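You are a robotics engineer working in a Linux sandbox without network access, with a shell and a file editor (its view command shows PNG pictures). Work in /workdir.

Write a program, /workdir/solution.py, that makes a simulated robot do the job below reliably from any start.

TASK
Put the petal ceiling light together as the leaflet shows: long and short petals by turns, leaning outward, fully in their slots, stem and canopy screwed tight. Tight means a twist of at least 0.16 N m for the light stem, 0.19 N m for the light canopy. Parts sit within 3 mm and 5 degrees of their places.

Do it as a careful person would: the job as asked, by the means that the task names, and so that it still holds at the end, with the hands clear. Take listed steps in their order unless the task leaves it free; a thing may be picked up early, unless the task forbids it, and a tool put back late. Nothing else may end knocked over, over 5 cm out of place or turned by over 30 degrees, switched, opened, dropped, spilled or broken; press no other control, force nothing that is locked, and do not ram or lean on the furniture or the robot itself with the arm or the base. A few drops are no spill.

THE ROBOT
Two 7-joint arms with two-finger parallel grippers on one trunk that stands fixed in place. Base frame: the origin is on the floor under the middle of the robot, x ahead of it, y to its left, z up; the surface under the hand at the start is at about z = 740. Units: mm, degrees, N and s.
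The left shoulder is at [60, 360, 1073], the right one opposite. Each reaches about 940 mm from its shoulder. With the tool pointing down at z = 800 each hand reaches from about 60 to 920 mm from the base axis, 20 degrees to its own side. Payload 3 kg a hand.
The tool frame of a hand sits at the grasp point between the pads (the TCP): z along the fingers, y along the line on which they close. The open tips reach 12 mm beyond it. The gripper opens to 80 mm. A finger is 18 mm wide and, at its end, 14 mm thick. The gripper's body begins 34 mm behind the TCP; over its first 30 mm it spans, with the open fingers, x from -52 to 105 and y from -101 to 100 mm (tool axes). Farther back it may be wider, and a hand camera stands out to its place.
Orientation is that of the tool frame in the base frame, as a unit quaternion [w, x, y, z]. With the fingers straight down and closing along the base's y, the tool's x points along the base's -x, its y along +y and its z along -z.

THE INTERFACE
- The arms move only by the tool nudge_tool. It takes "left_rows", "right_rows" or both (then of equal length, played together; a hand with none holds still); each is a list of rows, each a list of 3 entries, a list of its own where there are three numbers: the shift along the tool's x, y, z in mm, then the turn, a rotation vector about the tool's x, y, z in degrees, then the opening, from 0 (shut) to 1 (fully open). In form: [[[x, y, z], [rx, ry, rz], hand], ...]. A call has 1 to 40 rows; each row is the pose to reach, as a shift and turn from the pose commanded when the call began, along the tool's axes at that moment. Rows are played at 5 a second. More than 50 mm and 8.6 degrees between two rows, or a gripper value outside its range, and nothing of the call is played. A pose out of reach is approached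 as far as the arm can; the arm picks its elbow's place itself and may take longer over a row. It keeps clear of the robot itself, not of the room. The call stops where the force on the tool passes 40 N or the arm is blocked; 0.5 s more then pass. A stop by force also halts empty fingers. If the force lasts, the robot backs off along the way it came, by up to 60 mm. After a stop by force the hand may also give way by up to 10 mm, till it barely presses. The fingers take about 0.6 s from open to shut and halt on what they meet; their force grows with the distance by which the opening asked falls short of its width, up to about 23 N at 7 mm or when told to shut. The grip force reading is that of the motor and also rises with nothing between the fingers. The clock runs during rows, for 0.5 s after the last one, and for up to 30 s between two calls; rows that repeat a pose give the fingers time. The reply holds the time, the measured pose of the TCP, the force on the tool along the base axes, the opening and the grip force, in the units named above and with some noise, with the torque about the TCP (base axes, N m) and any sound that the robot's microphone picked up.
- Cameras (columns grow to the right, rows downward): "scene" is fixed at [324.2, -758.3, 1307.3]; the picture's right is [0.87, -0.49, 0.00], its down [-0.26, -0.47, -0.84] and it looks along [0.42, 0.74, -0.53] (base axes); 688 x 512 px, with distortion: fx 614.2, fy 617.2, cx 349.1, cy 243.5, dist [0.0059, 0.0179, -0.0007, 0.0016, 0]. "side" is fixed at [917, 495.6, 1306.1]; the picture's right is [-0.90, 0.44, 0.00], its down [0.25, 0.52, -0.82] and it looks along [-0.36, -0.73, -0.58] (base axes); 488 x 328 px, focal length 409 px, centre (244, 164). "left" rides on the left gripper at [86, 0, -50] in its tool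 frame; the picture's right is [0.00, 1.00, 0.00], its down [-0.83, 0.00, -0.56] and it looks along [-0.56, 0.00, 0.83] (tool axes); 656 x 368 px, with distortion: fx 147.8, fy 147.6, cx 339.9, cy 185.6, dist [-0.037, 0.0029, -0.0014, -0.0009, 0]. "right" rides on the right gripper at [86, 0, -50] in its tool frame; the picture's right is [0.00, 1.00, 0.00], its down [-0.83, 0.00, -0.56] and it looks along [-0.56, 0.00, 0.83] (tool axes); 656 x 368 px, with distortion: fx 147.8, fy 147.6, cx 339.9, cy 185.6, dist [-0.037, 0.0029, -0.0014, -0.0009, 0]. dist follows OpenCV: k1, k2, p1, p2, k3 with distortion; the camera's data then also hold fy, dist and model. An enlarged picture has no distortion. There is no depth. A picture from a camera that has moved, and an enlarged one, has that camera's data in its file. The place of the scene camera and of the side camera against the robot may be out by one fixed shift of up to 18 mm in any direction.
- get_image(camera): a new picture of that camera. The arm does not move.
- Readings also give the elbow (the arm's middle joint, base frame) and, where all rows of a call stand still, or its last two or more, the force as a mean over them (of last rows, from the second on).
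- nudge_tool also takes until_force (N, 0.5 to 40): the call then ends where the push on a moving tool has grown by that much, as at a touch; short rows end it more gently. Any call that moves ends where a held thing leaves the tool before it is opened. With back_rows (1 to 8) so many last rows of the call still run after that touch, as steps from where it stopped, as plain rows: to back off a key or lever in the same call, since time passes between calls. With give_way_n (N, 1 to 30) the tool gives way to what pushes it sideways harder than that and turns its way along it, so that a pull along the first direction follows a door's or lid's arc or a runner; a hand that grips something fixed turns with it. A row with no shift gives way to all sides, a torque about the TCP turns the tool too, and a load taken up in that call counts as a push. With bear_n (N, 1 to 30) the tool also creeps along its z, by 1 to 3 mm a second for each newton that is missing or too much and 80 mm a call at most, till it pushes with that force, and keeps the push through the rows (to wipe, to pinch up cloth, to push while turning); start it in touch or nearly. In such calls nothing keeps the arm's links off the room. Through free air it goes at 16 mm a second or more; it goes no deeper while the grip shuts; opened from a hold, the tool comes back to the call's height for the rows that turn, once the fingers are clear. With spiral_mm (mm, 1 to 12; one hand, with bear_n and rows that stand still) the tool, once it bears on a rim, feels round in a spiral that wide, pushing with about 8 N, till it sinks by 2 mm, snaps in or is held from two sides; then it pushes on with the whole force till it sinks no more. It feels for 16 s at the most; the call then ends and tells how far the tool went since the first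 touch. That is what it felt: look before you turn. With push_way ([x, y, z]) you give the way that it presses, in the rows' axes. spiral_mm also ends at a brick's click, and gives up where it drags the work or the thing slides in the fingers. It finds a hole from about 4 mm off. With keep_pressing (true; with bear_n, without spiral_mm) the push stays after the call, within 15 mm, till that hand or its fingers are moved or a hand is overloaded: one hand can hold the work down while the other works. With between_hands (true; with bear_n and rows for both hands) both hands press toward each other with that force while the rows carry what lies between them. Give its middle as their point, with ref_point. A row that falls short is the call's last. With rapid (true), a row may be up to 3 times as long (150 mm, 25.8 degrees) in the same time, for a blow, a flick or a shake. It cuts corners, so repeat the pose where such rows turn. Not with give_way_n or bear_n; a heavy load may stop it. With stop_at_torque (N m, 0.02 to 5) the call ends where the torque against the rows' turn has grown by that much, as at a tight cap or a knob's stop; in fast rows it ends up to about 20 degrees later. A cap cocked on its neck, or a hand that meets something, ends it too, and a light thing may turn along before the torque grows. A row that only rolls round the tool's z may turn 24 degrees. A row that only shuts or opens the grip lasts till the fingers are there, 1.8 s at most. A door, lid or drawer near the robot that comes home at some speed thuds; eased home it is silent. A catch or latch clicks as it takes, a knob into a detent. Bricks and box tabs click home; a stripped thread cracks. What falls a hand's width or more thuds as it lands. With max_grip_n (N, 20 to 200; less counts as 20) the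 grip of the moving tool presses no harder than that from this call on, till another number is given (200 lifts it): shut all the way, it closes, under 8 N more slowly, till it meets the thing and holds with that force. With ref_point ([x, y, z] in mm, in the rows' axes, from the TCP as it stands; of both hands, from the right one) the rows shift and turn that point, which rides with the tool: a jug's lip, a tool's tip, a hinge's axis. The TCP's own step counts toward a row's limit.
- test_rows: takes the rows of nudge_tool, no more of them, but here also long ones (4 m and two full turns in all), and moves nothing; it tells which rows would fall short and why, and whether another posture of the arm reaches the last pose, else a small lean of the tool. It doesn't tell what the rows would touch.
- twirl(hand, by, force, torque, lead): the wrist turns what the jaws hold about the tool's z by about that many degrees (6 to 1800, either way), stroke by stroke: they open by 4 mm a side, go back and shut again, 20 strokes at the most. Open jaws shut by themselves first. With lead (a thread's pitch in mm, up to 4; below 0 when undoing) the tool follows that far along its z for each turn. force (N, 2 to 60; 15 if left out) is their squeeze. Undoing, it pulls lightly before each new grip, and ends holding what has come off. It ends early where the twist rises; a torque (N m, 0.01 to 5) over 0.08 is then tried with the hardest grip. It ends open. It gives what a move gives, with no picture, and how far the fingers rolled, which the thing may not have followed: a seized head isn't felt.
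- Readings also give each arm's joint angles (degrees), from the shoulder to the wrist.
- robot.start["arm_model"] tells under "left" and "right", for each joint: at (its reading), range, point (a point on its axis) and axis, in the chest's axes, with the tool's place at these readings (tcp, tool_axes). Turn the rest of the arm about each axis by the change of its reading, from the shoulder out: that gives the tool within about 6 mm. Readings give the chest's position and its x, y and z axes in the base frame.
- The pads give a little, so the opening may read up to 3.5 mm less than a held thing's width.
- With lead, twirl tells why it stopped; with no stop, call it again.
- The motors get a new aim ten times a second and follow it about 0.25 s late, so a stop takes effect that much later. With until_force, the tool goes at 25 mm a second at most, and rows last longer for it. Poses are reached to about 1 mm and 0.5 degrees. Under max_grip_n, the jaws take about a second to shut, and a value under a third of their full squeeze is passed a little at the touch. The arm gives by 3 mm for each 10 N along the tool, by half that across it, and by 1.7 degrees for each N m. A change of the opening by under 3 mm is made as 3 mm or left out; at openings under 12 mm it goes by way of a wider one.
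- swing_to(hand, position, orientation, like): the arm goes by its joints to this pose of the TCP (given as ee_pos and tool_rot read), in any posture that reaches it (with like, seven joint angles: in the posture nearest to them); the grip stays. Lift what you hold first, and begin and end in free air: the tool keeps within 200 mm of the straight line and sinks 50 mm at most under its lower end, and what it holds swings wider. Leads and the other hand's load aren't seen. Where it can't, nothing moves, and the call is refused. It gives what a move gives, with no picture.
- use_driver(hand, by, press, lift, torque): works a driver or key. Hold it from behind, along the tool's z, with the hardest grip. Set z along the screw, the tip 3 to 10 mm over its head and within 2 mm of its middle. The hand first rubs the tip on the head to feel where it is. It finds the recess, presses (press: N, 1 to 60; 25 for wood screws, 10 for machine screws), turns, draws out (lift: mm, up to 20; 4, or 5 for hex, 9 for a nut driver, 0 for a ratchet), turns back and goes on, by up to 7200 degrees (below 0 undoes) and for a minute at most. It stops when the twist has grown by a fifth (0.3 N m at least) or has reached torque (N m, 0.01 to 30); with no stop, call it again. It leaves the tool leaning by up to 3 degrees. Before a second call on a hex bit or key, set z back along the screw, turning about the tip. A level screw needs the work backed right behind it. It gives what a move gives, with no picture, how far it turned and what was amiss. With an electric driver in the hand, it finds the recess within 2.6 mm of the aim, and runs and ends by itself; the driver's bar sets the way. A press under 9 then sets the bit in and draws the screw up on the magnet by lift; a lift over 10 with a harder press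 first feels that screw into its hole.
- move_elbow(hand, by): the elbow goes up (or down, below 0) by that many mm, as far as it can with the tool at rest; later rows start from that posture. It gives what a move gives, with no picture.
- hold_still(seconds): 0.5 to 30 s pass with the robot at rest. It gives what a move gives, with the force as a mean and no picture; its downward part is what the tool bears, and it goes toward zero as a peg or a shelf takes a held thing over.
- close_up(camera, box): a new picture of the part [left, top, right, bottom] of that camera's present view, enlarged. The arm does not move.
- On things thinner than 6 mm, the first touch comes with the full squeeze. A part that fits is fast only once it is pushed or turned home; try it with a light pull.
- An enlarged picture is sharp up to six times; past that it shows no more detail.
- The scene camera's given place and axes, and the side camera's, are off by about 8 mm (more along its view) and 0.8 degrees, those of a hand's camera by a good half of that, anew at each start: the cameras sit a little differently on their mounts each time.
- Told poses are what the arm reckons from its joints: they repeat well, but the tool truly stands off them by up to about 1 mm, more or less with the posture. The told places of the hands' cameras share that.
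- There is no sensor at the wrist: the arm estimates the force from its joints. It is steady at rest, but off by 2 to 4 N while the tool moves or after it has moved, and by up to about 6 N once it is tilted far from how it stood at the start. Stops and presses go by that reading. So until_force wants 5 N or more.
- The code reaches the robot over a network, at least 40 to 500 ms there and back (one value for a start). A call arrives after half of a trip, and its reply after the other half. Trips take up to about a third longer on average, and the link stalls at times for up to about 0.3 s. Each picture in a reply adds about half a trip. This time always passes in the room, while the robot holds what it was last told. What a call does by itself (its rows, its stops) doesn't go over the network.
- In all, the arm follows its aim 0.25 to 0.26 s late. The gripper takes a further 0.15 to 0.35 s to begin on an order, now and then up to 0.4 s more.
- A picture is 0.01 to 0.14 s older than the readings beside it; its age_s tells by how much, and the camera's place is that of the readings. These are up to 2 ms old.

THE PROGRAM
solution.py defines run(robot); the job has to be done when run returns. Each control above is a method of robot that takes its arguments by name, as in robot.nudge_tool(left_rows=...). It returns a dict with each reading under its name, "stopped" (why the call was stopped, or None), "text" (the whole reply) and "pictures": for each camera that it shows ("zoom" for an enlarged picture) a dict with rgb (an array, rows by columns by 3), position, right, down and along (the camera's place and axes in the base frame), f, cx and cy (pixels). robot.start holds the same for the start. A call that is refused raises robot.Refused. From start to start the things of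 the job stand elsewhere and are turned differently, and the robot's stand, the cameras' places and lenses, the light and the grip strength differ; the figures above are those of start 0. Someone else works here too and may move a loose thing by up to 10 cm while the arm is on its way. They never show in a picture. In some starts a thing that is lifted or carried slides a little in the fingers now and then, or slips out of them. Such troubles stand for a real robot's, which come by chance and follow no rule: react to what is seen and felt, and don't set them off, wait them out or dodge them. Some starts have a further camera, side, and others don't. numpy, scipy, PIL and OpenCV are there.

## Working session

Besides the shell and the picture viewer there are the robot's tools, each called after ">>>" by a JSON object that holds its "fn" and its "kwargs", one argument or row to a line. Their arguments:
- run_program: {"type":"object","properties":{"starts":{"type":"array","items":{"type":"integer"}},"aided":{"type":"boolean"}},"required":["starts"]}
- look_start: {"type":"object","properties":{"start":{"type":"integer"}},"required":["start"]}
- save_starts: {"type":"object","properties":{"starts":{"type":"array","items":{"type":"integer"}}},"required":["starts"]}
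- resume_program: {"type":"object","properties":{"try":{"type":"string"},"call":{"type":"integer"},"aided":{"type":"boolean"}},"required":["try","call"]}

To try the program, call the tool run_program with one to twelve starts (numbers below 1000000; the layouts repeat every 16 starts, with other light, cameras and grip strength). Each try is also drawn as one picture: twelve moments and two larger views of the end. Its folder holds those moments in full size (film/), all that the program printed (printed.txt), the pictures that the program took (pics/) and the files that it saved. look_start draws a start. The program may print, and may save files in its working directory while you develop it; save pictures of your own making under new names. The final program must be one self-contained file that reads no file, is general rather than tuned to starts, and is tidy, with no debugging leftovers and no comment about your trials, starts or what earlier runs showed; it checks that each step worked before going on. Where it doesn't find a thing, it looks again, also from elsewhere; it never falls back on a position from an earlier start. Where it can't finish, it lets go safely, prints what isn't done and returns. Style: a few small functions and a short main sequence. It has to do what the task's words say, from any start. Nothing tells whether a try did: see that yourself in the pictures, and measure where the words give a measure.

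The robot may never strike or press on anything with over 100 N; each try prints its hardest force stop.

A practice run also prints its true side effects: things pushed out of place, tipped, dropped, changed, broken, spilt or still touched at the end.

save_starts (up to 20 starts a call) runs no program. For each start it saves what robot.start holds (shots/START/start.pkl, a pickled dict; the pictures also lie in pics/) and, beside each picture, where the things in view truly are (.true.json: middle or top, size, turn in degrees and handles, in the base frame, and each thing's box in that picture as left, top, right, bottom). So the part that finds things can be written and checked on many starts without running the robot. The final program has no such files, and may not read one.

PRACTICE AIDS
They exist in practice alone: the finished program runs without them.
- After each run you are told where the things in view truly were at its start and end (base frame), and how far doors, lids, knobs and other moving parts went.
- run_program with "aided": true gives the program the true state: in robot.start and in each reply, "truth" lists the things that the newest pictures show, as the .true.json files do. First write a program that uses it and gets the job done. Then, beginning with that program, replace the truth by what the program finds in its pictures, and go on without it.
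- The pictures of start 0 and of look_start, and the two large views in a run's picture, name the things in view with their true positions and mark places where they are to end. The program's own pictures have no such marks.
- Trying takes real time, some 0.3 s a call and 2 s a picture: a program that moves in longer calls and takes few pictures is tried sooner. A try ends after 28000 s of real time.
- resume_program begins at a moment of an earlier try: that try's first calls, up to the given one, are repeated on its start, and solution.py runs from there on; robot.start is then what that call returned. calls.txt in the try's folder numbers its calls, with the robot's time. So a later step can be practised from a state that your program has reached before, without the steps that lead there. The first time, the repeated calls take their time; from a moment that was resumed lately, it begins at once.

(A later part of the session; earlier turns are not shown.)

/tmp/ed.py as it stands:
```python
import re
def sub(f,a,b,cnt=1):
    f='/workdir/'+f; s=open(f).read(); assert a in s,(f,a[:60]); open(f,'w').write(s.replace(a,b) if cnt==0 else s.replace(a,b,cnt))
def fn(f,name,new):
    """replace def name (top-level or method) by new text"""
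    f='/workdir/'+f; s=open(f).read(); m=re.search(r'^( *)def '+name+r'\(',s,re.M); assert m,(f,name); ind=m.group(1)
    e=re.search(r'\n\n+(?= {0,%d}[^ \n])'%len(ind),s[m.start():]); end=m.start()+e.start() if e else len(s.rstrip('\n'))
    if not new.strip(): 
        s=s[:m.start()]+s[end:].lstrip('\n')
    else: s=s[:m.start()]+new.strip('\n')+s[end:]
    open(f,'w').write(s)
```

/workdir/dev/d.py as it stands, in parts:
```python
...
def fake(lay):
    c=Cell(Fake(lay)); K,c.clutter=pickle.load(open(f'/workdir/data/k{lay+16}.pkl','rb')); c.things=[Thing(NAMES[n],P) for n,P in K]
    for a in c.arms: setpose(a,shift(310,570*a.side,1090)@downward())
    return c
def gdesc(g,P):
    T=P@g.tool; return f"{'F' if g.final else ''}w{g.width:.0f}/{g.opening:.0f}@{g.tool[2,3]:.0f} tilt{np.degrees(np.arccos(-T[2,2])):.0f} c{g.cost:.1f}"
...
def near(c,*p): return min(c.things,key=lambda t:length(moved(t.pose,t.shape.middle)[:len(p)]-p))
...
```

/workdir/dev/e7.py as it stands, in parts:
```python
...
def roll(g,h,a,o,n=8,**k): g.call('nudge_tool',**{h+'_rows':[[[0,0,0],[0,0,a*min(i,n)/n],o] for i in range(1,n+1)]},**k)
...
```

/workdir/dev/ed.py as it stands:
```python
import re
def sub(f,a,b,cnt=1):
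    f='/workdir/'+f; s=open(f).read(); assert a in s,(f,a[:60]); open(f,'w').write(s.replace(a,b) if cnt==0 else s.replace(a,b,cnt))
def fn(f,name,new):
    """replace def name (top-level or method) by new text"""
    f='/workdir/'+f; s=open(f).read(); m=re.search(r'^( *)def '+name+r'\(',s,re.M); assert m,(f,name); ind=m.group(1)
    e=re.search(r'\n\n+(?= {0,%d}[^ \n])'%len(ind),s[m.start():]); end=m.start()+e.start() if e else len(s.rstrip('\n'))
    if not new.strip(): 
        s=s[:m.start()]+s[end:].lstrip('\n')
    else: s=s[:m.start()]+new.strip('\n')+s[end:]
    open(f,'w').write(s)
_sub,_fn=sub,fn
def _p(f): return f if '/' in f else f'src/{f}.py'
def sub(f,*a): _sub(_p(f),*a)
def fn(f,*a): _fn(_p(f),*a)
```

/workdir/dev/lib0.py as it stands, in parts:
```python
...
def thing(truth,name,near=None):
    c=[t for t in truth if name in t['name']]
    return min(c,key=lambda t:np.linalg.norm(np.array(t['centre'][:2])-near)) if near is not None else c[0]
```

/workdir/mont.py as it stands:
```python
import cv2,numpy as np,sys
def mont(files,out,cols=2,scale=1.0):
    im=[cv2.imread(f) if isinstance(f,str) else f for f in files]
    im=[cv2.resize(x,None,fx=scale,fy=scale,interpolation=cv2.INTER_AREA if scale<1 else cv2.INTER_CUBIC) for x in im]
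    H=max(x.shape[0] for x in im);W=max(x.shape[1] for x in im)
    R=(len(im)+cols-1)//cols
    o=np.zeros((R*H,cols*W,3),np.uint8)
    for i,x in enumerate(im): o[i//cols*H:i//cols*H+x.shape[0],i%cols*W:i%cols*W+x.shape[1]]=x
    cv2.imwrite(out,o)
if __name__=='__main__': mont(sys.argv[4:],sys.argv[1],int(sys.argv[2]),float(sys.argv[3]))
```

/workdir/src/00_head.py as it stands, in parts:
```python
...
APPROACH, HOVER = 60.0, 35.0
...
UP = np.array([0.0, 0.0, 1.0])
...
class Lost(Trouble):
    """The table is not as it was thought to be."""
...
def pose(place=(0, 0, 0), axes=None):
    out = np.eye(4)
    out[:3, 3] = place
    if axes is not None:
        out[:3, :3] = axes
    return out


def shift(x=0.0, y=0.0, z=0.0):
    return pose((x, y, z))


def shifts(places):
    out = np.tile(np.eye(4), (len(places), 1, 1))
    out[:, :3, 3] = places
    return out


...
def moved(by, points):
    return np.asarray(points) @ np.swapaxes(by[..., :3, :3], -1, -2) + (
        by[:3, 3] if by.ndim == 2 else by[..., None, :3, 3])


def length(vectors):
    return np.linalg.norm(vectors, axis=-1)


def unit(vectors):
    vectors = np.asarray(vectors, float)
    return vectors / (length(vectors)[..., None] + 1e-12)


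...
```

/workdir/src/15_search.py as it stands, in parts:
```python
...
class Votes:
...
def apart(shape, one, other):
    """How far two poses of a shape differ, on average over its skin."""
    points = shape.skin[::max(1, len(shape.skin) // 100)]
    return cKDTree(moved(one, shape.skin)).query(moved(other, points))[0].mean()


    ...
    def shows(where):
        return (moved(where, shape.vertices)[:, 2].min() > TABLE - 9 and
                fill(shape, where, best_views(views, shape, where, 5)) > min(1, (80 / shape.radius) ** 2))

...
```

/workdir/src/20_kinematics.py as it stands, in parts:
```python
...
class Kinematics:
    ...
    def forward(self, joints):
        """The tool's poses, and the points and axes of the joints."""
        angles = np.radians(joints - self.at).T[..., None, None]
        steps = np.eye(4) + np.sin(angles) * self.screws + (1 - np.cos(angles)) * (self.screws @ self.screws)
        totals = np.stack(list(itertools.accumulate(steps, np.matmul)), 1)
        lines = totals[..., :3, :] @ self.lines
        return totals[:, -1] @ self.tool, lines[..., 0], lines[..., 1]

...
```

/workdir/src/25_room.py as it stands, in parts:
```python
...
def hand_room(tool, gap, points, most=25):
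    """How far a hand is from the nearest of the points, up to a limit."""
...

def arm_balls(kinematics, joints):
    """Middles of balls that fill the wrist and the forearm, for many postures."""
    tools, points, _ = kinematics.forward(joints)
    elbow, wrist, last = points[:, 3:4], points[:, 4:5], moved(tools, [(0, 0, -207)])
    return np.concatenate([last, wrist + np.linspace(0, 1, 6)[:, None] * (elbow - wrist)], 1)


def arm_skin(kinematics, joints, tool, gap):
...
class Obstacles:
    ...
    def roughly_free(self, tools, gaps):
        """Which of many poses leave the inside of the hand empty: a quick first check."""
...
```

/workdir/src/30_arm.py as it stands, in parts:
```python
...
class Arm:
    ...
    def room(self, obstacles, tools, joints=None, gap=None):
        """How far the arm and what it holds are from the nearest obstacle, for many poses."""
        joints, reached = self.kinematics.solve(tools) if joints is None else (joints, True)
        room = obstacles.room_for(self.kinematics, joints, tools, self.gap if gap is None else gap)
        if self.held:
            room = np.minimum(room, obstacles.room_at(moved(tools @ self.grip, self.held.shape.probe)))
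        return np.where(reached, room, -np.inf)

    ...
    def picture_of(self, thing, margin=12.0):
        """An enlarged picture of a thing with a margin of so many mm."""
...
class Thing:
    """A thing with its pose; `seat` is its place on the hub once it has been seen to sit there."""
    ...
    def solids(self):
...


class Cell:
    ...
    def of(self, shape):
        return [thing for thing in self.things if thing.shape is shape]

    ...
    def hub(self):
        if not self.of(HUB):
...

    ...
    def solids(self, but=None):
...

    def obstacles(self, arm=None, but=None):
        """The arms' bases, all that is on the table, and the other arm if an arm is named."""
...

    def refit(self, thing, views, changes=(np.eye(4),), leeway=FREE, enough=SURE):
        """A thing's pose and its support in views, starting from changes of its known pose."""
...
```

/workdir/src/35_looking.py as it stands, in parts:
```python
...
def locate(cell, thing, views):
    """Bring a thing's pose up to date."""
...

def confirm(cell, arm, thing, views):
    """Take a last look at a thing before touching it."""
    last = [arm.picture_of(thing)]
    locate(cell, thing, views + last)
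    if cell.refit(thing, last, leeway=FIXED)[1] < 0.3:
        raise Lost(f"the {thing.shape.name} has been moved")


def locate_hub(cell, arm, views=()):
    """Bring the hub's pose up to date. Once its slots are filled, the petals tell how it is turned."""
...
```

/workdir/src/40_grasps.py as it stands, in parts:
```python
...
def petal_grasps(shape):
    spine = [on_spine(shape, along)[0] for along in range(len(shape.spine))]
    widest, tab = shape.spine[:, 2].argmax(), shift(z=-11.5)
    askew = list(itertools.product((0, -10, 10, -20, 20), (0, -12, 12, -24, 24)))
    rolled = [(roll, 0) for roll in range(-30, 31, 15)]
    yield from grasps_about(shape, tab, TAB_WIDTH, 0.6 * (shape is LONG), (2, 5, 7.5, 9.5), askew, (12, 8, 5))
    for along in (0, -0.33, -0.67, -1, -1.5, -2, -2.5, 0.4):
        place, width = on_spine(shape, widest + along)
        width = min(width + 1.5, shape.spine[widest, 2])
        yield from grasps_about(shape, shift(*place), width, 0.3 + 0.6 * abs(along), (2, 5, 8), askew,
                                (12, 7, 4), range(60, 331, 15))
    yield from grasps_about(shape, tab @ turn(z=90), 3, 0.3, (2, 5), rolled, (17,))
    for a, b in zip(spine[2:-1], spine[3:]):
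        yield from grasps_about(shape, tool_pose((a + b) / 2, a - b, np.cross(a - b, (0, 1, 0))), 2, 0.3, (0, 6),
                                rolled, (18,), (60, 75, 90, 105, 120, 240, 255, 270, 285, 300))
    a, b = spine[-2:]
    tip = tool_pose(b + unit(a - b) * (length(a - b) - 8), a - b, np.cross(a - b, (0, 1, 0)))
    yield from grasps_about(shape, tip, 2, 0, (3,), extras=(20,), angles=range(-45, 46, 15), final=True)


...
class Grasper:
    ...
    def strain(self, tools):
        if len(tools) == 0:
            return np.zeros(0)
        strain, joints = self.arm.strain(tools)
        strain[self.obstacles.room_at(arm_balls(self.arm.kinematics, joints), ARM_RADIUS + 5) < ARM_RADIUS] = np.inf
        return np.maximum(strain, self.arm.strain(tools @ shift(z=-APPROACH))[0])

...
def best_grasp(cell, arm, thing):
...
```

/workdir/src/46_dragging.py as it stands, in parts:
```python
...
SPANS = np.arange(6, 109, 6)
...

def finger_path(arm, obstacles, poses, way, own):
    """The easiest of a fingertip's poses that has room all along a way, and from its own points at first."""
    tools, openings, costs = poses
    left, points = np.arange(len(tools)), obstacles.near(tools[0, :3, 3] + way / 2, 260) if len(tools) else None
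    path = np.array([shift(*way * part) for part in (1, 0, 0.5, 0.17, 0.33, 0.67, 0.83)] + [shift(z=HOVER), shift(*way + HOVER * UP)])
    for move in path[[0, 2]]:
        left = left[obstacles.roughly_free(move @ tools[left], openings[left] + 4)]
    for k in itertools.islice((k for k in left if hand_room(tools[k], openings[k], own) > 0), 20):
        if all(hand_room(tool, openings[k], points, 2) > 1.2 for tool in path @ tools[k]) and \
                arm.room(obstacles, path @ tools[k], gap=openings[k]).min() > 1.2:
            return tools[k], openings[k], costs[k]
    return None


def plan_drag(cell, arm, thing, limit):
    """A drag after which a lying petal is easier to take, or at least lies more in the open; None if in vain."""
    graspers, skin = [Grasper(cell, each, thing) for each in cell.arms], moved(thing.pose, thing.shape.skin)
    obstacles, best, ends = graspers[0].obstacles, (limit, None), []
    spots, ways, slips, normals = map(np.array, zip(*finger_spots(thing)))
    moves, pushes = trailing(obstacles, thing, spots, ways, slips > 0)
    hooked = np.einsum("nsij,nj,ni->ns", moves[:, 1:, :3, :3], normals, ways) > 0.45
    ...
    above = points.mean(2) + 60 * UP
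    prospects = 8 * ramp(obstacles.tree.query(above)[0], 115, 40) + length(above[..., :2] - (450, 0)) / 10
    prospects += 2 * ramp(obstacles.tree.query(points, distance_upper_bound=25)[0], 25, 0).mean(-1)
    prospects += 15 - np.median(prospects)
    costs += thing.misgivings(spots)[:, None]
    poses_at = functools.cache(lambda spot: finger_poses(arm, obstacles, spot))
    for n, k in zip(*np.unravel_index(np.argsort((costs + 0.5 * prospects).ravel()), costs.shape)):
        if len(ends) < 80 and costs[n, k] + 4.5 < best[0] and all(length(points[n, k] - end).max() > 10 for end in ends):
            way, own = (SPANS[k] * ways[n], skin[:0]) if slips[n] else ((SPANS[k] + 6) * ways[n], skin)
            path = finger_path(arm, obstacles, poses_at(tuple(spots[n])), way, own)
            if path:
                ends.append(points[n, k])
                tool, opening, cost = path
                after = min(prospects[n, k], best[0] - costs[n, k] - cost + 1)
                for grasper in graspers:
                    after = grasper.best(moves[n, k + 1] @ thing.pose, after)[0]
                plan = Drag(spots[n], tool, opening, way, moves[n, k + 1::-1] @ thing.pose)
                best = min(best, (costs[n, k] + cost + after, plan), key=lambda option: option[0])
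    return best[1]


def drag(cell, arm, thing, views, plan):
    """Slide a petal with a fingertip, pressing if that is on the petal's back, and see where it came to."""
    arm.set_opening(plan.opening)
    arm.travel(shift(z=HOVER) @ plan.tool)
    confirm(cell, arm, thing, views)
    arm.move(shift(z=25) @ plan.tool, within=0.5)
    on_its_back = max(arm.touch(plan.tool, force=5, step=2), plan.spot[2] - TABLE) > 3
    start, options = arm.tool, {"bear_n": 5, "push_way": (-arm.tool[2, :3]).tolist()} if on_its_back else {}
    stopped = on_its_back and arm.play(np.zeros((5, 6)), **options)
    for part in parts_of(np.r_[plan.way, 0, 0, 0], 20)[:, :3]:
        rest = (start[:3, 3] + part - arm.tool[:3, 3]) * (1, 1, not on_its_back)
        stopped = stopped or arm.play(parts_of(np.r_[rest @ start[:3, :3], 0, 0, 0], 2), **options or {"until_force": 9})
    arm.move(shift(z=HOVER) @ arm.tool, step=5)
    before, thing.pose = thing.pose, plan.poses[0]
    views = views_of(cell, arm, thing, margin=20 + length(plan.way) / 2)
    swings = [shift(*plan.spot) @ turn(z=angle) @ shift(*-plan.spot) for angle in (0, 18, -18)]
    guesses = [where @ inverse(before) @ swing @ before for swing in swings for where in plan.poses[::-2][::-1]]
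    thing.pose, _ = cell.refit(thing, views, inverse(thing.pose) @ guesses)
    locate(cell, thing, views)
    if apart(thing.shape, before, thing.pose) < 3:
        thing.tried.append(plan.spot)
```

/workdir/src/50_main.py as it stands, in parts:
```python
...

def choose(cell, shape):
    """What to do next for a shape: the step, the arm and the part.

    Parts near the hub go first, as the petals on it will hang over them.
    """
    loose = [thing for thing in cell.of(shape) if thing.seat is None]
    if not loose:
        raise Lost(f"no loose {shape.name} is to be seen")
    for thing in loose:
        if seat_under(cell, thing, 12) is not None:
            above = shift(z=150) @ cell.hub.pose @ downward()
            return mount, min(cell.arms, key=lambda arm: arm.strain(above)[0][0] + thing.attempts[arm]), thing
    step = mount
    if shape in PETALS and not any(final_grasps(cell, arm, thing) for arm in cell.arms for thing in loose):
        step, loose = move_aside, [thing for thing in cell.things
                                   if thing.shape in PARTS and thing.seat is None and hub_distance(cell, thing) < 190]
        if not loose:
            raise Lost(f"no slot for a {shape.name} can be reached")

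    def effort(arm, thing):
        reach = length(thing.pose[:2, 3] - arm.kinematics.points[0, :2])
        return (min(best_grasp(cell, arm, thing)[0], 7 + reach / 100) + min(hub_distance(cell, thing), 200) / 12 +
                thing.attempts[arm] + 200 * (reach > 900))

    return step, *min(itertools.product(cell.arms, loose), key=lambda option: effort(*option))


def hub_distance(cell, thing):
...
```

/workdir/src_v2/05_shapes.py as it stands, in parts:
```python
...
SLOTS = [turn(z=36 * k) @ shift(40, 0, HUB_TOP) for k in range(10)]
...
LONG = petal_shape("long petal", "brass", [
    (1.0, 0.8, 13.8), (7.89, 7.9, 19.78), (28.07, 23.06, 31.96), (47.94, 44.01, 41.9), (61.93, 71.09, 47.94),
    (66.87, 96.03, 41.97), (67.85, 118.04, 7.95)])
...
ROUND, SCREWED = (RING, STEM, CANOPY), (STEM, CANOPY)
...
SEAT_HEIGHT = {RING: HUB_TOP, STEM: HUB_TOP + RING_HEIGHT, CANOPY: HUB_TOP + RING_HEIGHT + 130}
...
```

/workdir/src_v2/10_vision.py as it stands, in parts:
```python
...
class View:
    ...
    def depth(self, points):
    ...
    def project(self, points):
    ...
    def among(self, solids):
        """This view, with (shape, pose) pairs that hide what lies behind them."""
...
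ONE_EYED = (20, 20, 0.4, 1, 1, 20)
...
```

View /workdir/v/a.png

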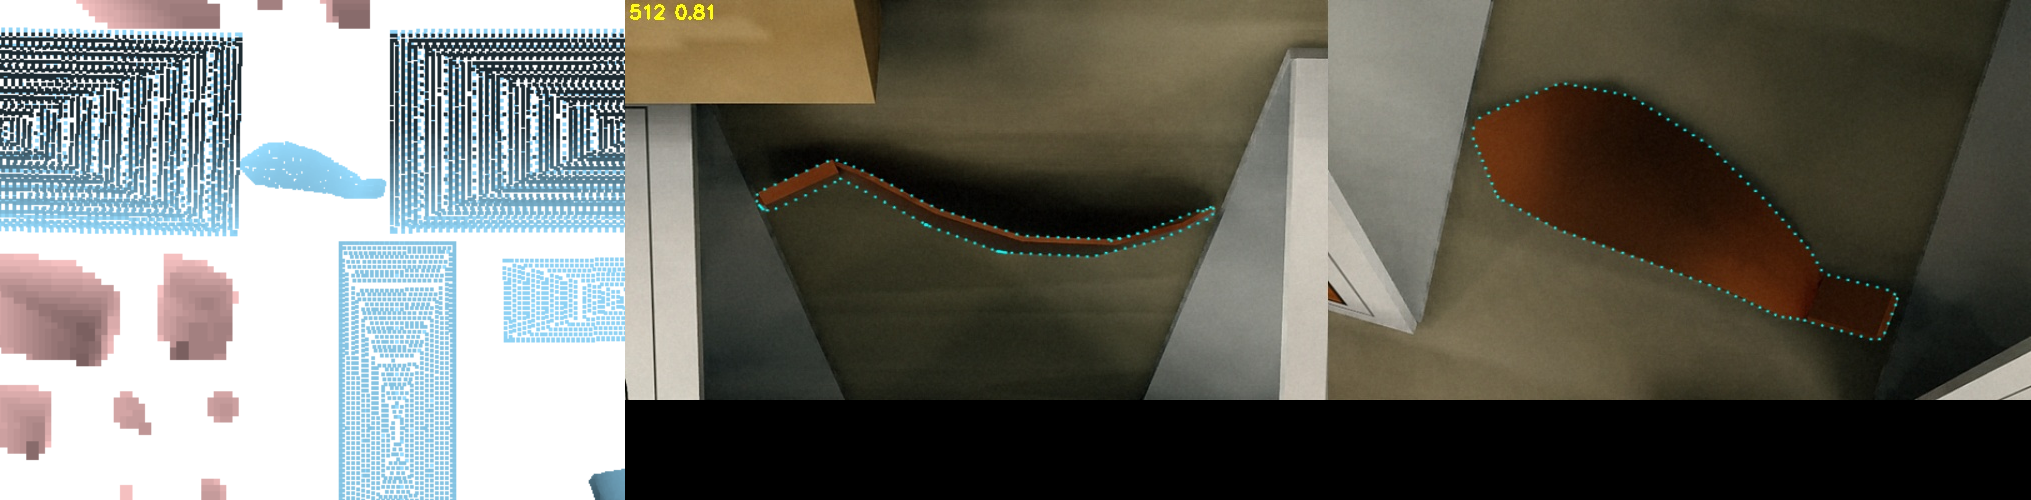

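```bash
cd /workdir; ls runs/027_start76/o | awk -F_ '$1>=995 && $1<=1002'; python3 mont.py v/a.png 3 0.8 runs/027_start69/o/0599_sh.jpg runs/027_start69/o/0867_sh.jpg runs/027_start76/o/1001_st.jpg; cat src/10_vision.py
```

```text
0998_st.jpg
1001_st.jpg
# ---------------------------------------------------------------- pictures and outline fitting

class Camera:
    """What is learnt about a camera: its offset from the told place and the table's colour in it."""

    def __init__(self, name):
        self.name = name
        self.offset, self.learnt = np.eye(4), False
        self.table_colour = np.array([0.11, 0.28])

    def learn_table_colour(self, views):
        """Take the commonest colour in pictures of the table."""
        colours = np.vstack([view.chroma()[::4, ::4, :2].reshape(-1, 2) for view in views])
        self.table_colour = np.median(colours, 0)
        for width in (0.2, 0.1, 0.05, 0.05, 0.05):
            self.table_colour = colours[length(colours - self.table_colour) < width].mean(0)
        for view in views:
            view.maps.clear()


class View:
    """One undistorted picture. `nearness` is one over the depth of known things in it."""

    def __init__(self, camera, picture):
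        self.camera, self.rgb = camera, picture["rgb"]
        self.told = told_pose(picture)
        self.focal = picture["f"]
        self.centre = np.array([picture["cx"], picture["cy"]]) - 0.5
        self.nearness = np.zeros(self.rgb.shape[:2], np.float32)
        self.tone = np.uint16(cv2.GaussianBlur(np.sqrt(self.rgb.astype(np.float32)), (0, 0), 0.6) * 256)
        self.maps = {}

    @property
    def pose(self):
        return self.told @ self.camera.offset

    def depth(self, points):
        return (points - self.pose[:3, 3]) @ self.pose[:3, 2]

    def project(self, points):
        seen = moved(inverse(self.pose), points)
        return seen[..., :2] / np.maximum(seen[..., 2:], 1e-3) * self.focal + self.centre

    def at(self, image, pixels, outside=0):
        """The values of an image at the nearest pixels."""
        height, width = image.shape[:2]
        u, v = np.moveaxis(np.rint(np.clip(pixels, -1, 1e4)).astype(np.int32), -1, 0)
        values = image[np.clip(v, 0, height - 1), np.clip(u, 0, width - 1)]
        values[(u < 0) | (v < 0) | (u >= width) | (v >= height)] = outside
        return values

    def open_at(self, pixels, depth):
        return (self.at(self.nearness, pixels, 1) * np.maximum(depth - 2, 1) < 1) & (depth > 10)

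    def shows(self, points):
        return self.open_at(self.project(points), self.depth(points))

    def silhouette(self, shape, where):
        mask = np.zeros(self.nearness.shape, np.uint8)
        corners = moved(where, shape.vertices)
        if self.depth(corners).min() > 5:
            pixels = np.rint(self.project(corners) * 8).astype(np.int32)
            for face in shape.faces:
                cv2.fillConvexPoly(mask, pixels[face], 1, shift=3)
        return mask

    def among(self, solids):
        """This view, with (shape, pose) pairs that hide what lies behind them."""
        nearness, size = np.zeros_like(self.nearness), self.nearness.shape[::-1]
        for shape, where in solids:
            local = inverse(self.pose) @ where
            corners, pixels = moved(local, shape.vertices), self.project(moved(where, shape.vertices))
            for face, normal in zip(shape.faces, shape.normals @ local[:3, :3].T):
                distance = normal @ corners[face[0]]
                if distance > -0.5 or corners[face, 2].min() < 5:
                    continue
                low = np.maximum(pixels[face].min(0), 0).astype(int)
                high = np.minimum(pixels[face].max(0) + 2, size).astype(int)
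                if (high > low).all():
                    u, v = ((np.arange(*span) - c) / self.focal for *span, c in zip(low, high, self.centre))
                    mask = np.zeros((len(v), len(u)), np.uint8)
                    cv2.fillConvexPoly(mask, np.rint(pixels[face] - low).astype(np.int32), 1)
                    plane = (normal[0] * u + normal[1] * v[:, None] + normal[2]) / distance
                    patch = nearness[low[1]:high[1], low[0]:high[0]]
                    np.maximum(patch, np.minimum(plane, 1 / corners[face, 2].min()) * mask, out=patch)
        out = copy.copy(self)
        out.nearness = np.maximum(self.nearness, grown(nearness, 2))
        return out

    def without(self, solids):
        """This view, with all that is in line with these (shape, pose) pairs blanked out."""
        out = copy.copy(self)
        for shape, where in solids:
            out.nearness = np.maximum(out.nearness, grown(self.silhouette(shape, where), 4))
        return out

    def chroma(self):
        """Log red/green, log green/blue and log green."""
        logs = np.log(cv2.GaussianBlur(self.rgb.astype(np.float32), (0, 0), 0.7) + 3)
        return np.dstack([logs[..., 0] - logs[..., 1], logs[..., 1] - logs[..., 2], logs[..., 1]])

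    def colour(self, name):
        """How much each pixel looks like a material, from 0 to 255."""
        if name not in self.maps:
            red, yellow, light = np.moveaxis(self.chroma() - np.r_[self.camera.table_colour, 0], -1, 0)
            self.maps[name] = np.uint8(255 * COLOURS[name](red, yellow, light))
        return self.maps[name]


# "gleam" is metal that glares or mirrors the other metal.
COLOURS = {
    "brass": lambda r, y, l: ramp(y - 0.5 * r, 0.36, 0.52) * ramp(r - 0.2 * y, 0.24, 0.14),
    "copper": lambda r, y, l: ramp(r, 0.2, 0.32) * ramp(r - 0.62 * y, 0.04, 0.16) * ramp(y - 0.3 * r, -0.15, -0.03),
    "wood": lambda r, y, l: ramp(r, 0.04, 0.08) * ramp(r, 0.3, 0.22) * ramp(y, 0.06, 0.13) * ramp(y, 0.62, 0.5),
    "gleam": lambda r, y, l: np.maximum(0.35 * COLOURS["wood"](r, y, l),
                                        0.75 * ramp(r, 0.15, 0.25) * ramp(y, 0.4, 0.55) * ramp(r - 0.62 * y, 0.1, 0)),
    "canopy": lambda *pixel: np.maximum(COLOURS["brass"](*pixel), COLOURS["white"](*pixel)),
    "white": lambda r, y, l: ramp(y, -0.1, -0.18) * ramp(abs(r + 0.07), 0.16, 0.1) * ramp(l, 3.9, 4.3),
    "table": lambda r, y, l: ramp(r, 0.08, 0.04) * ramp(r, -0.15, -0.09) * ramp(y, -0.16, -0.1) * ramp(y, 0.36, 0.26),
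}


def told_pose(picture):
    axes = np.array([picture["right"], picture["down"], picture["along"]]).T
    return pose(picture["position"], Rotation.from_matrix(axes).as_matrix())


def grown(mask, pixels):
    return cv2.dilate(mask, np.ones((2 * pixels + 1,) * 2, np.uint8))


def outline(view, shape, where):
    """Points of the shape that should show as edges.

    Gives them with their outward normals across the line of sight, and which are on the silhouette.
    """
    eye = moved(inverse(where), view.pose[:3, 3])
    points, along, one, other = np.swapaxes(shape.edges, 0, 1)
    rim = ((points - eye) * one).sum(1) * ((points - eye) * other).sum(1) < 0
    points, normals = points[rim], unit(np.cross(along[rim], points[rim] - eye))
    normals *= np.sign((normals * (one + other)[rim]).sum(1))[:, None]
    just_outside = points + normals * (2.2 * length(points - eye) / view.focal)[:, None]
    rim = view.at(view.silhouette(shape, where), view.project(moved(where, just_outside))) == 0
    marks, along = np.swapaxes(shape.marks[shape.marks[:, 0, 2] < eye[2]], 0, 1)
    points = moved(where, np.vstack([points[rim], marks]))
    normals = np.vstack([normals[rim], unit(np.cross(along, marks - eye))]) @ where[:3, :3].T
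    on_rim = np.arange(len(points)) < rim.sum()
    shown = view.shows(points)
    return points[shown], normals[shown], on_rim[shown]


def find_edges(view, shape, where, reach):
    """Search across the outline for the picture's edges.

    Gives points, normals, the way to the edge in mm, the edge's strength (0 to 1) and mm per pixel.
    """
    points, normals, on_rim = outline(view, shape, where)
    if len(points) == 0:
        return points, normals, np.zeros(0), np.zeros(0), np.zeros(0)
    pixels = view.project(points)
    across = view.project(points + 0.1 * normals) - pixels
    pixel_size = 0.1 / length(across)
    across = unit(across)
    half = int(np.clip(reach / np.median(pixel_size), 2, 40) * 2)
    steps = np.arange(-half - 4, half + 5) * 0.5
    lines = pixels[:, None] + across[:, None] * steps[:, None]
    sideways = (across[:, ::-1] * [1, -1])[:, None]

    def profile(image):
        return sum(cv2.remap(image, (lines + k * sideways).astype(np.float32), None, cv2.INTER_LINEAR,
                             borderMode=cv2.BORDER_REPLICATE) / 765 for k in (-1, 0, 1))

    tone, material = profile(view.tone), profile(view.colour(shape.colour))
    contrast = length(tone[:, 6:-2] - tone[:, 2:-6])
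    gleam = profile(view.colour("gleam")) if shape.colour in ("brass", "copper", "canopy") else 0
    likely = (0.1 + 0.9 * np.maximum(material, gleam)[:, :-8]) * (1 - 0.7 * material[:, 8:])
    likely[~on_rim] = 1
    likely *= view.open_at(lines[:, 4:-4], view.depth(points)[:, None] - 3)
    peak = contrast >= ndimage.maximum_filter1d(contrast, 3, axis=1)
    peak[:, [0, -1]] = False
    score = np.tanh(contrast / 1.5) * likely * peak
    best = np.clip((score * (1 - 0.5 * (steps[4:-4] * 2 / half) ** 2)).argmax(1), 1, 2 * half - 1)
    rows = np.arange(len(best))
    before, top, after = (contrast[rows, best + k] for k in (-1, 0, 1))
    between = np.clip(0.5 * (after - before) / (2 * top - before - after + 1e-6), -0.5, 0.5)
    way = (steps[best + 4] + 0.5 * between) * pixel_size
    return points, normals, way, ramp(score[rows, best], 0.08, 0.4), pixel_size


def motion_rows(points, normals, frame):
    """How far each point moves along its normal for each small shift and turn of a frame."""
    points, normals = moved(inverse(frame), points), normals @ frame[:3, :3]
    return np.c_[normals, np.radians(np.cross(points, normals))]


def robust_step(rows, way, weight, noise, reach, so_far, leeway):
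    """Least squares that ignores stray edges and keeps within about `leeway` of the first guess."""
    stiffness = 1 / np.square(leeway)
    step = np.zeros(len(leeway))
    for width in reach * np.array([1, 0.6, 0.4, 0.25, 0.25]):
        trust = weight / noise ** 2 / (1 + ((rows @ step - way) / np.maximum(width, noise)) ** 2) ** 2
        step = np.linalg.solve((rows.T * trust) @ rows + np.diag(stiffness),
                               (rows.T * trust) @ way - stiffness * so_far)
    return step


SURE = 0.85
FREE = (20, 20, 20, 20, 20, 20)
UPRIGHT = (20, 20, 1, 0.001, 0.001, 20)
LEVEL = (20, 20, 0.05, 0.001, 0.001, 20)
FIXED = (0.001,) * 6
ONE_EYED = (20, 20, 0.4, 1, 1, 20)


def fit(shape, guess, views, reaches=(4, 2, 1, 0.6), leeway=FREE):
    """Move the shape till its outline lies on the pictures' edges.

    Gives its pose and the share of its outline that does. `leeway` holds along the shape's axes;
    if ONE_EYED, along the line of sight, as a single picture tells little about distance.
    """
    about, where, support = shift(*shape.middle), guess, 0.0
    if leeway is ONE_EYED:
        eye = inverse(guess) @ views[0].pose
        about = tool_pose(shape.middle, shape.middle - eye[:3, 3], eye[:3, 0])
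    for reach in reaches:
        found = [find_edges(view, shape, where, reach) for view in views]
        if sum(len(edges[0]) for edges in found) < 20:
            return guess, 0.0
        points, normals, way, strength, pixel_size = map(np.concatenate, zip(*found))
        rows = motion_rows(points, normals, where @ about)
        so_far = twist(inverse(guess @ about) @ where @ about)
        step = robust_step(rows, way, strength, 0.1 + pixel_size, reach, so_far, leeway)
        where = where @ about @ untwist(step) @ inverse(about)
        if shape in ROUND:
            where = where @ turn(z=-twist(inverse(guess) @ where)[5])
        support = np.mean(strength * (abs(rows @ step - way) < 0.25 + 0.9 * pixel_size))
    return where, support


def best_fit(shape, guesses, views, leeway=FREE, enough=SURE):
    """Fit from several guesses, till one has enough support; a later one has to be clearly better."""
    best = fit(shape, guesses[0], views, (2.5, 2, 1.2), leeway)
    for guess in guesses:
        where, support = fit(shape, guess, views, (8, 6, 4, 3, 2, 1.2), leeway)
        if support > best[1] + 0.03:
            best = where, support
        if best[1] > enough:
            break
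    return best


def calibrate(camera, hub, views, reaches):
    """Learn the camera's offset from views of the hub from several sides; gives the hub's pose."""
    hub, leeway = shift(z=TABLE - hub[2, 3]) @ hub, (20, 20, 0.001, 0.001, 0.001, 20, 4, 4, 4, 0.5, 0.5, 0.5)
    for reach in reaches:
        found = [find_edges(view, HUB, hub, reach) for view in views]
        rows = np.vstack([np.c_[motion_rows(*edges[:2], hub), -motion_rows(*edges[:2], view.pose)]
                          for view, edges in zip(views, found)])
        _, _, way, strength, pixel_size = map(np.concatenate, zip(*found))
        so_far = np.r_[np.zeros(6), twist(camera.offset)]
        step = robust_step(rows, way, strength / 30, 0.1 + pixel_size, reach, so_far, leeway)
        hub, camera.offset = hub @ untwist(step[:6]), camera.offset @ untwist(step[6:])
    return hub
```

View /workdir/v/a.png

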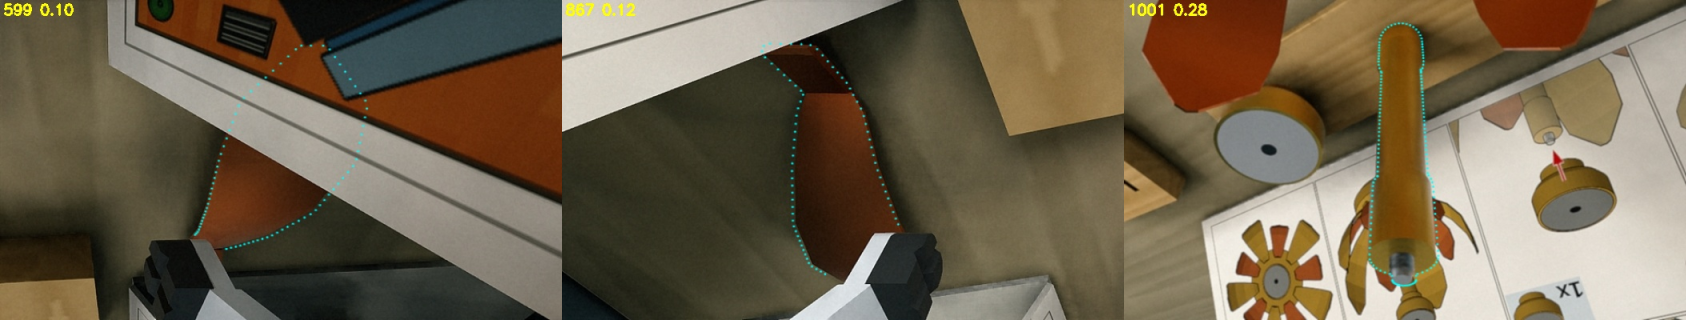

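```bash
cd /workdir; rm -rf src_v3; cp -r src src_v3
cd dev; cat > p.py <<'E'
from ed import *
fn('25_room','arm_balls','''def arm_balls(kinematics, joints):
    """Middles of balls that fill the wrist and the forearm, which bulges to one side, for many postures."""
    tools, points, axes = kinematics.forward(joints)
    elbow, wrist, last = points[:, 3:4], points[:, 4:5], moved(tools, [(0, 0, -207)])
    forearm = wrist + np.linspace(0, 1, 6)[:, None] * (elbow - wrist)
    return np.concatenate([last, forearm, forearm[:, :2] + 56 * axes[:, 5:6]], 1)
''')
sub('10_vision','''            corners, pixels = moved(local, shape.vertices), self.project(moved(where, shape.vertices))
            for face, normal in zip(shape.faces, shape.normals @ local[:3, :3].T):
                distance = normal @ corners[face[0]]
                if distance > -0.5 or corners[face, 2].min() < 5:
                    continue
                low = np.maximum(pixels[face].min(0), 0).astype(int)
                high = np.minimum(pixels[face].max(0) + 2, size).astype(int)
''','''            vertices = moved(local, shape.vertices)
            for face, normal in zip(shape.faces, shape.normals @ local[:3, :3].T):
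                corners, distance = vertices[face], normal @ vertices[face[0]]
                if distance > -0.5 or corners[:, 2].max() <= 5:
                    continue
                corners = corners if corners[:, 2].min() > 5 else beyond(corners, 5)
                pixels = corners[:, :2] / corners[:, 2:] * self.focal + self.centre
                low = np.maximum(pixels.min(0), 0).astype(int)
                high = np.minimum(pixels.max(0) + 2, size).astype(int)
''')
sub('10_vision','np.rint(pixels[face] - low)','np.rint(pixels - low)')
sub('10_vision','1 / corners[face, 2].min()','1 / corners[:, 2].min()')
sub('10_vision','''def grown(''','''def beyond(corners, depth):
    """The part of a convex polygon that lies beyond a depth."""
    kept = []
    for a, b in zip(corners, np.roll(corners, -1, 0)):
        if a[2] > depth:
            kept.append(a)
        if (a[2] > depth) != (b[2] > depth):
            kept.append(a + (b - a) * (depth - a[2]) / (b[2] - a[2]))
    return np.array(kept)


def grown(''')
sub('10_vision','FIXED = (0.001,) * 6\n','')
fn('35_looking','confirm','''def confirm(cell, arm, thing, views):
    """Take a last look at a thing before touching it."""
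    last = arm.picture_of(thing)
    where, support = cell.refit(thing, [last], leeway=ONE_EYED, enough=0.5)
    in_sight = last.among(cell.solids(but=thing)).shows(moved(thing.pose, thing.shape.probe)).mean() > 0.3
    if in_sight and (support < 0.3 or apart(thing.shape, where, thing.pose) > 5):
        raise Lost(f"the {thing.shape.name} has been moved")
    locate(cell, thing, views + [last])
''')
sub('40_grasps','''(2, 5, 8), askew,
                                (12, 7, 4)''','''(2, 5, 8), askew[:15],
                                (12, 7, 4)''')
E
python3 p.py; grep -n "def apart" -A8 ../src/15_search.py; grep -n FIXED ../src/*.py; cat ../src/15_search.py | sed -n 1,140p
```

```text
98:def apart(shape, one, other):
99-    """How far two poses of a shape differ, on average over its skin."""
100-    points = shape.skin[::max(1, len(shape.skin) // 100)]
101-    return cKDTree(moved(one, shape.skin)).query(moved(other, points))[0].mean()
102-
103-
104-def best_views(views, shape, where, count):
105-    points = moved(where, shape.skin[::10])
106-    worth = [view.shows(points).mean() * view.focal / length(points - view.pose[:3, 3]).mean() for view in views]
# ---------------------------------------------------------------- searching the table

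class Votes:
    """For each cell over the table, up to a height, the share of the views that show a colour there."""

    def __init__(self, views, images, height, cell=4.0):
        low = self.low = np.array([TABLE_EDGE, -700, TABLE + 2])
        self.cell = cell
        size = np.ceil(((1040, 780, TABLE + height) - low) / cell).astype(int) + 1
        total, self.count = np.zeros((2, size[2], size[0], size[1]), np.float32)
        rows, columns = np.ogrid[:size[0], :size[1]]
        for view, image in zip(views, images):
            lens = pose(axes=[[view.focal, 0, view.centre[0]], [0, view.focal, view.centre[1]], [0, 0, 1]])
            layers = np.dstack([image / 255, 1 - view.nearness]).astype(np.float32)
            for level in range(size[2]):
                plane = [[0, cell, low[0]], [cell, 0, low[1]], [0, 0, low[2] + level * cell], [0, 0, 1]]
                warp = (lens @ inverse(view.pose))[:3] @ plane
                seen = cv2.warpPerspective(layers, warp, (size[1], size[0]), flags=cv2.WARP_INVERSE_MAP)
                depth = (warp[2, 0] * columns + warp[2, 2]).astype(np.float32) + np.float32(warp[2, 1] * rows)
                shown = ((1 - seen[..., 1]) * (depth - cell) < 1) & (depth > 20)
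                total[level] += seen[..., 0] * shown
                self.count[level] += shown
        self.count = np.moveaxis(self.count, 0, 2)
        self.share = np.ascontiguousarray((np.moveaxis(total, 0, 2) + 0.15) / (self.count + 0.4))
        self.share[[0, -1]] = self.share[:, [0, -1]] = self.share[..., -1] = 0

    def places(self, cells):
        return np.argwhere(cells) * self.cell + self.low

    def mean_at(self, poses, points, share):
        """The mean share at the points of a body, for many poses of it."""
        cells = (moved(poses.astype(np.float32), np.float32(points)) - np.float32(self.low)) / self.cell + 0.5
        index = np.ravel_multi_index(np.moveaxis(cells.astype(np.int32), -1, 0), share.shape, mode="clip")
        return (share.ravel()[index] * (cells[..., 2] > -1)).mean(-1)


def spread_out(points, count):
    """So many of the points, as far from each other as may be."""
    chosen, distance = [], length(points - points.mean(0))
    for _ in range(count):
        chosen.append(points[distance.argmax()])
        distance = np.minimum(distance if len(chosen) > 1 else np.inf, length(points - chosen[-1]))
    return np.array(chosen)


def many_poses(places, rotations):
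    out = np.tile(np.eye(4), (len(places), 1, 1))
    out[:, :3, 3], out[:, :3, :3] = places, rotations.as_matrix()
    return out


def probes(shape, height):
    """Points on the shape and points just off its sharp edges, up to a height."""
    points, _, one, other = np.swapaxes(shape.edges, 0, 1)
    around = (points + 8 * unit(one + other))[((one * other).sum(1) < 0.7) & (points[:, 2] < height)]
    around[:, 2] = np.maximum(around[:, 2], shape.skin[:, 2].min())
    return spread_out(shape.skin[shape.skin[:, 2] < height], 70), spread_out(around, 50)


def local_best(poses, scores, centre, count):
    """Which poses are among the `count` best in their neighbourhood, best first."""
    order = np.argsort(-scores)
    cells = np.floor(moved(poses[order], centre[None])[:, 0, :2] / 40) @ (1, 1000)
    rank = np.tril(cells[:, None] == cells, -1).sum(1)
    return order[(rank < count) & (scores[order] > 0.1)]


def likely_poses(shape, votes, stances):
    """Poses at which the shape fills cells of its colour and ends where they end, best first.

    `stances` are the ways it may stand on the table; with none it may lie any way.
    """
    inside, around = probes(shape, (votes.share.shape[2] - 3) * votes.cell if stances else np.inf)
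    seeds, centre = thinned(votes.places(votes.share > 0.65), 14), inside.mean(0)
    if stances:
        seeds, stances = thinned(seeds * (1, 1, 0), 14) + TABLE * UP, np.array(stances)
        spread = np.array([8, 8, 1, 0, 0, 4 * (len(stances) > 3)])
    else:
        anchor = shape.skin[length(shape.skin - centre).argmin()]
        stances = many_poses(np.zeros((1200, 3)), Rotation.random(1200, random_state=0)) @ shift(*-anchor)
        spread = np.array([6, 6, 6, 12, 12, 12])
    if len(seeds) == 0:
        return []
    random = np.random.default_rng(0)
    seeds, blurred = random.permutation(seeds)[:2000], ndimage.gaussian_filter(ndimage.maximum_filter(votes.share, 3), 1)
    scores = np.array([votes.mean_at(shift(*seed) @ stances, inside[:20], blurred) for seed in seeds])
    poses = np.array([shift(*seed) @ stances[k] for seed, row in zip(seeds, scores) for k in np.argsort(-row)[:2]])
    for size in np.geomspace(1, 0.15, 12):
        steps = random.normal(size=(20, 6)) * spread * size * (np.arange(20) > 0)[:, None]
        steps = many_poses(steps[:, :3], Rotation.from_rotvec(steps[:, 3:], degrees=True))
        trials = poses[:, None] @ (shift(*centre) @ steps @ shift(*-centre))
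        scores = votes.mean_at(trials, inside, votes.share) - 0.6 * votes.mean_at(trials, around, votes.share)
        poses = trials[np.arange(len(trials)), scores.argmax(1)]
        poses = poses[local_best(poses, scores.max(1), centre, 8 + 30 * size ** 2)]
    return list(poses)


def apart(shape, one, other):
    """How far two poses of a shape differ, on average over its skin."""
    points = shape.skin[::max(1, len(shape.skin) // 100)]
    return cKDTree(moved(one, shape.skin)).query(moved(other, points))[0].mean()


def best_views(views, shape, where, count):
    points = moved(where, shape.skin[::10])
    worth = [view.shows(points).mean() * view.focal / length(points - view.pose[:3, 3]).mean() for view in views]
    return [views[k] for k in np.argsort(worth)[::-1][:count] if worth[k] > 0]


def fill(shape, where, views):
    """How much of the shape shows in its own colour, counted in whole views."""
    points = moved(where, shape.skin[::max(1, len(shape.skin) // 150)])
    return sum(np.mean(view.at(view.colour(shape.colour), view.project(points)) / 255 * view.shows(points))
               for view in views)


def look_alikes(shape):
    """Changes of a pose that leave much of the outline as it was."""
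    if shape is HUB:
        return [turn(z=angle) for angle in range(0, 36, 9)]
    if shape is LEAFLET:
        return [shift(y=step) for step in sorted(range(-224, 225, 14), key=abs)]
    if shape not in PETALS:
        tilts = [turn(*angle * spin[:3, 0]) for angle in (40, 90) for spin in spins(45)] + [turn(x=180)]
        return [shift(z=step) for step in (0, -8, 8)] + [
            shift(*shape.middle) @ tilt @ shift(*-shape.middle) for tilt in tilts if shape in ROUND]
    middle = shape.skin.mean(0)
    chord, *others = np.linalg.svd(shape.skin - middle, full_matrices=False)[2]
    turns = [chord * angle for angle in (0, 180, 35, -35, 145, -145, 70, -70, 110, -110)] + [axis * 180 for axis in others]
    return [shift(*middle) @ turn(*by) @ shift(*-middle) for by in turns]


def fit_likeliest(shape, poses, views, leeway):
    """Fit the first pose and its rivals at that place; gives the result and the poses elsewhere."""
    middles = moved(np.array(poses), shape.middle[None])[:, 0]
    near, rivals = length(middles - middles[0]) < 0.5 * shape.radius, []
    for where in itertools.compress(poses, near):
        if len(rivals) < 5 and all(apart(shape, where, rival) > 2.5 for rival in rivals):
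            rivals.append(where)
    views = best_views(views, shape, poses[0], 6)
```

```bash
cd /workdir/dev; cat > p.py <<'E'
from ed import *
sub('15_search','''def best_views(''','''def shifted(shape, one, other):
    """How far the points of a shape go from one pose to another, on average."""
    return length(moved(one, shape.probe) - moved(other, shape.probe)).mean()


def best_views(''')
sub('35_looking','apart(thing.shape, where, thing.pose) > 5','shifted(thing.shape, where, thing.pose) > 6')
fn('46_dragging','finger_path','''def finger_path(arm, obstacles, poses, way, own):
    """The easiest of a fingertip's poses that has room to take a petal along a way; None if there is none.

    Gives its pose, opening and cost, and the whole way: it may have to go a little to meet the petal's `own` points.
    """
    tools, openings, costs = poses
    left = np.arange(len(tools))
    for part in (1, 0.5):
        left = left[obstacles.roughly_free(shift(*way * part) @ tools[left], openings[left] + 4)]
    points = obstacles.near(tools[0, :3, 3] + way / 2, 270) if len(left) else None
    for k in itertools.islice((k for k in left if hand_room(tools[k], openings[k], own) > 0), 20):
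        idle = (step for step in range(0, 21, 2)
                if not len(own) or hand_room(shift(*step * unit(way)) @ tools[k], openings[k], own, 1) < -1)
        for whole in (way + step * unit(way) for step in itertools.islice(idle, 1)):
            path = shifts([*np.outer((1, 0, 0.5, 0.17, 0.33, 0.67, 0.83), whole), HOVER * UP, whole + HOVER * UP]) @ tools[k]
            if all(hand_room(tool, openings[k], points, 2) > 1.2 for tool in path) and \\
                    arm.room(obstacles, path, gap=openings[k]).min() > 1.2:
                return tools[k], openings[k], costs[k], whole
    return None
''')
sub('46_dragging','''            way, own = (SPANS[k] * ways[n], skin[:0]) if slips[n] else ((SPANS[k] + 6) * ways[n], skin)
            path = finger_path(arm, obstacles, poses_at(tuple(spots[n])), way, own)
''','''            path = finger_path(arm, obstacles, poses_at(tuple(spots[n])), SPANS[k] * ways[n], skin[:0] if slips[n] else skin)
''')
sub('46_dragging','tool, opening, cost = path','tool, opening, cost, way = path')
sub('46_dragging','''    if apart(thing.shape, before, thing.pose) < 3:
''','''    if shifted(thing.shape, before, thing.pose) < 0.4 * shifted(thing.shape, before, plan.poses[0]):
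''')
sub('50_main','''def choose(cell, shape):''','''def shut_in(cell):
    """The stem and the canopy, if they could not be taken straight to the hub past the petals."""
    later, found = copy.copy(cell), []
    later.things = cell.things + [Thing(LONG, cell.hub.pose @ slot) for slot in SLOTS]
    for shape in SCREWED:
        for thing in cell.of(shape):
            grasps = (best_grasp(later, arm, thing)[1] for arm in cell.arms)
            if hub_distance(cell, thing) > 20 and not any(grasp and grasp.final for grasp in grasps):
                found.append(thing)
        later.things.append(Thing(shape, cell.hub.pose @ shift(z=SEAT_HEIGHT[shape])))
    return found


def choose(cell, shape):''')
E
python3 p.py; cat > t22.py <<'E'
from d import *
for lay in range(16):
    c=fake(lay); t=time.time(); S=shut_in(c); s=f'{lay} {time.time()-t:.1f}s hub{c.hub.pose[:2,3].round()}'
    for sh in SCREWED:
        th=c.of(sh)[0]; s+=f' | {sh.name}{th.pose[:2,3].round()} d{hub_distance(c,th):.0f} {"SHUT" if th in S else ""}'
        for a in c.arms:
            cost,g=best_grasp(c,a,th); s+=f' {a.name[0]}:{gdesc(g,th.pose).split("@")[0][0] if g else "-"}{cost:.1f}'
    print(s,flush=True)
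E
python3 t22.py
```

```text
0 1.8s hub[ 644. -115.] | stem[ 791. -178.] d159  r:F0.4 l:w9.9 | canopy[ 790. -258.] d204 SHUT r:w5.3 l:-inf
1 2.4s hub[598. -24.] | stem[841. -80.] d249 SHUT r:w5.9 l:w8.1 | canopy[ 841. -160.] d278 SHUT r:w5.9 l:-inf
2 3.8s hub[ 590. -123.] | stem[ 838. -192.] d258 SHUT r:w5.4 l:-inf | canopy[ 842. -259.] d286 SHUT r:w5.7 l:-inf
3 3.6s hub[688. -15.] | stem[838. -29.] d151 SHUT r:w6.2 l:w6.8 | canopy[ 820. -121.] d168 SHUT r:w5.6 l:-inf
4 1.0s hub[ 516. -128.] | stem[ 795. -164.] d282  r:F0.6 l:w8.4 | canopy[ 796. -244.] d303  r:F1.8 l:-inf
5 1.5s hub[ 668. -119.] | stem[792. -80.] d129  r:F1.1 l:w6.4 | canopy[ 781. -146.] d116 SHUT r:w5.3 l:-inf
6 2.7s hub[ 361. -302.] | stem[ 785. -102.] d468 SHUT r:w5.3 l:w6.5 | canopy[ 796. -175.] d453 SHUT r:-inf l:-inf
7 2.7s hub[590.  21.] | stem[789.  20.] d199 SHUT r:w5.9 l:w5.6 | canopy[790. -58.] d214 SHUT r:w6.5 l:w8.7
8 2.1s hub[578. -37.] | stem[790. -30.] d212 SHUT r:w5.5 l:w5.9 | canopy[ 790. -110.] d224  r:F2.9 l:-inf
9 2.2s hub[555. -31.] | stem[793.  20.] d243 SHUT r:w5.9 l:w5.6 | canopy[776. -79.] d226  r:F0.9 l:w8.3
10 3.6s hub[592. -43.] | stem[825. -65.] d233 SHUT r:w5.9 l:w7.0 | canopy[ 831. -143.] d259 SHUT r:w5.8 l:-inf
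11 0.9s hub[537. -42.] | stem[752. -24.] d216  r:F0.8 l:w5.3 | canopy[ 756. -104.] d228  r:F0.3 l:w8.1
12 2.2s hub[671.  61.] | stem[791.  20.] d126 SHUT r:w5.9 l:w5.6 | canopy[792. -59.] d171 SHUT r:w5.6 l:w7.7
13 1.0s hub[508. -98.] | stem[ 784. -150.] d280  r:F0.4 l:w7.6 | canopy[ 779. -229.] d300  r:F0.2 l:-inf
14 3.0s hub[568.  -3.] | stem[839.  71.] d281 SHUT r:w7.8 l:w5.9 | canopy[840. -10.] d272 SHUT r:w7.1 l:-inf
15 2.3s hub[676.  33.] | stem[792. -31.] d132 SHUT r:w5.5 l:w5.9 | canopy[ 767. -100.] d161 SHUT r:F1.7 l:-inf
```

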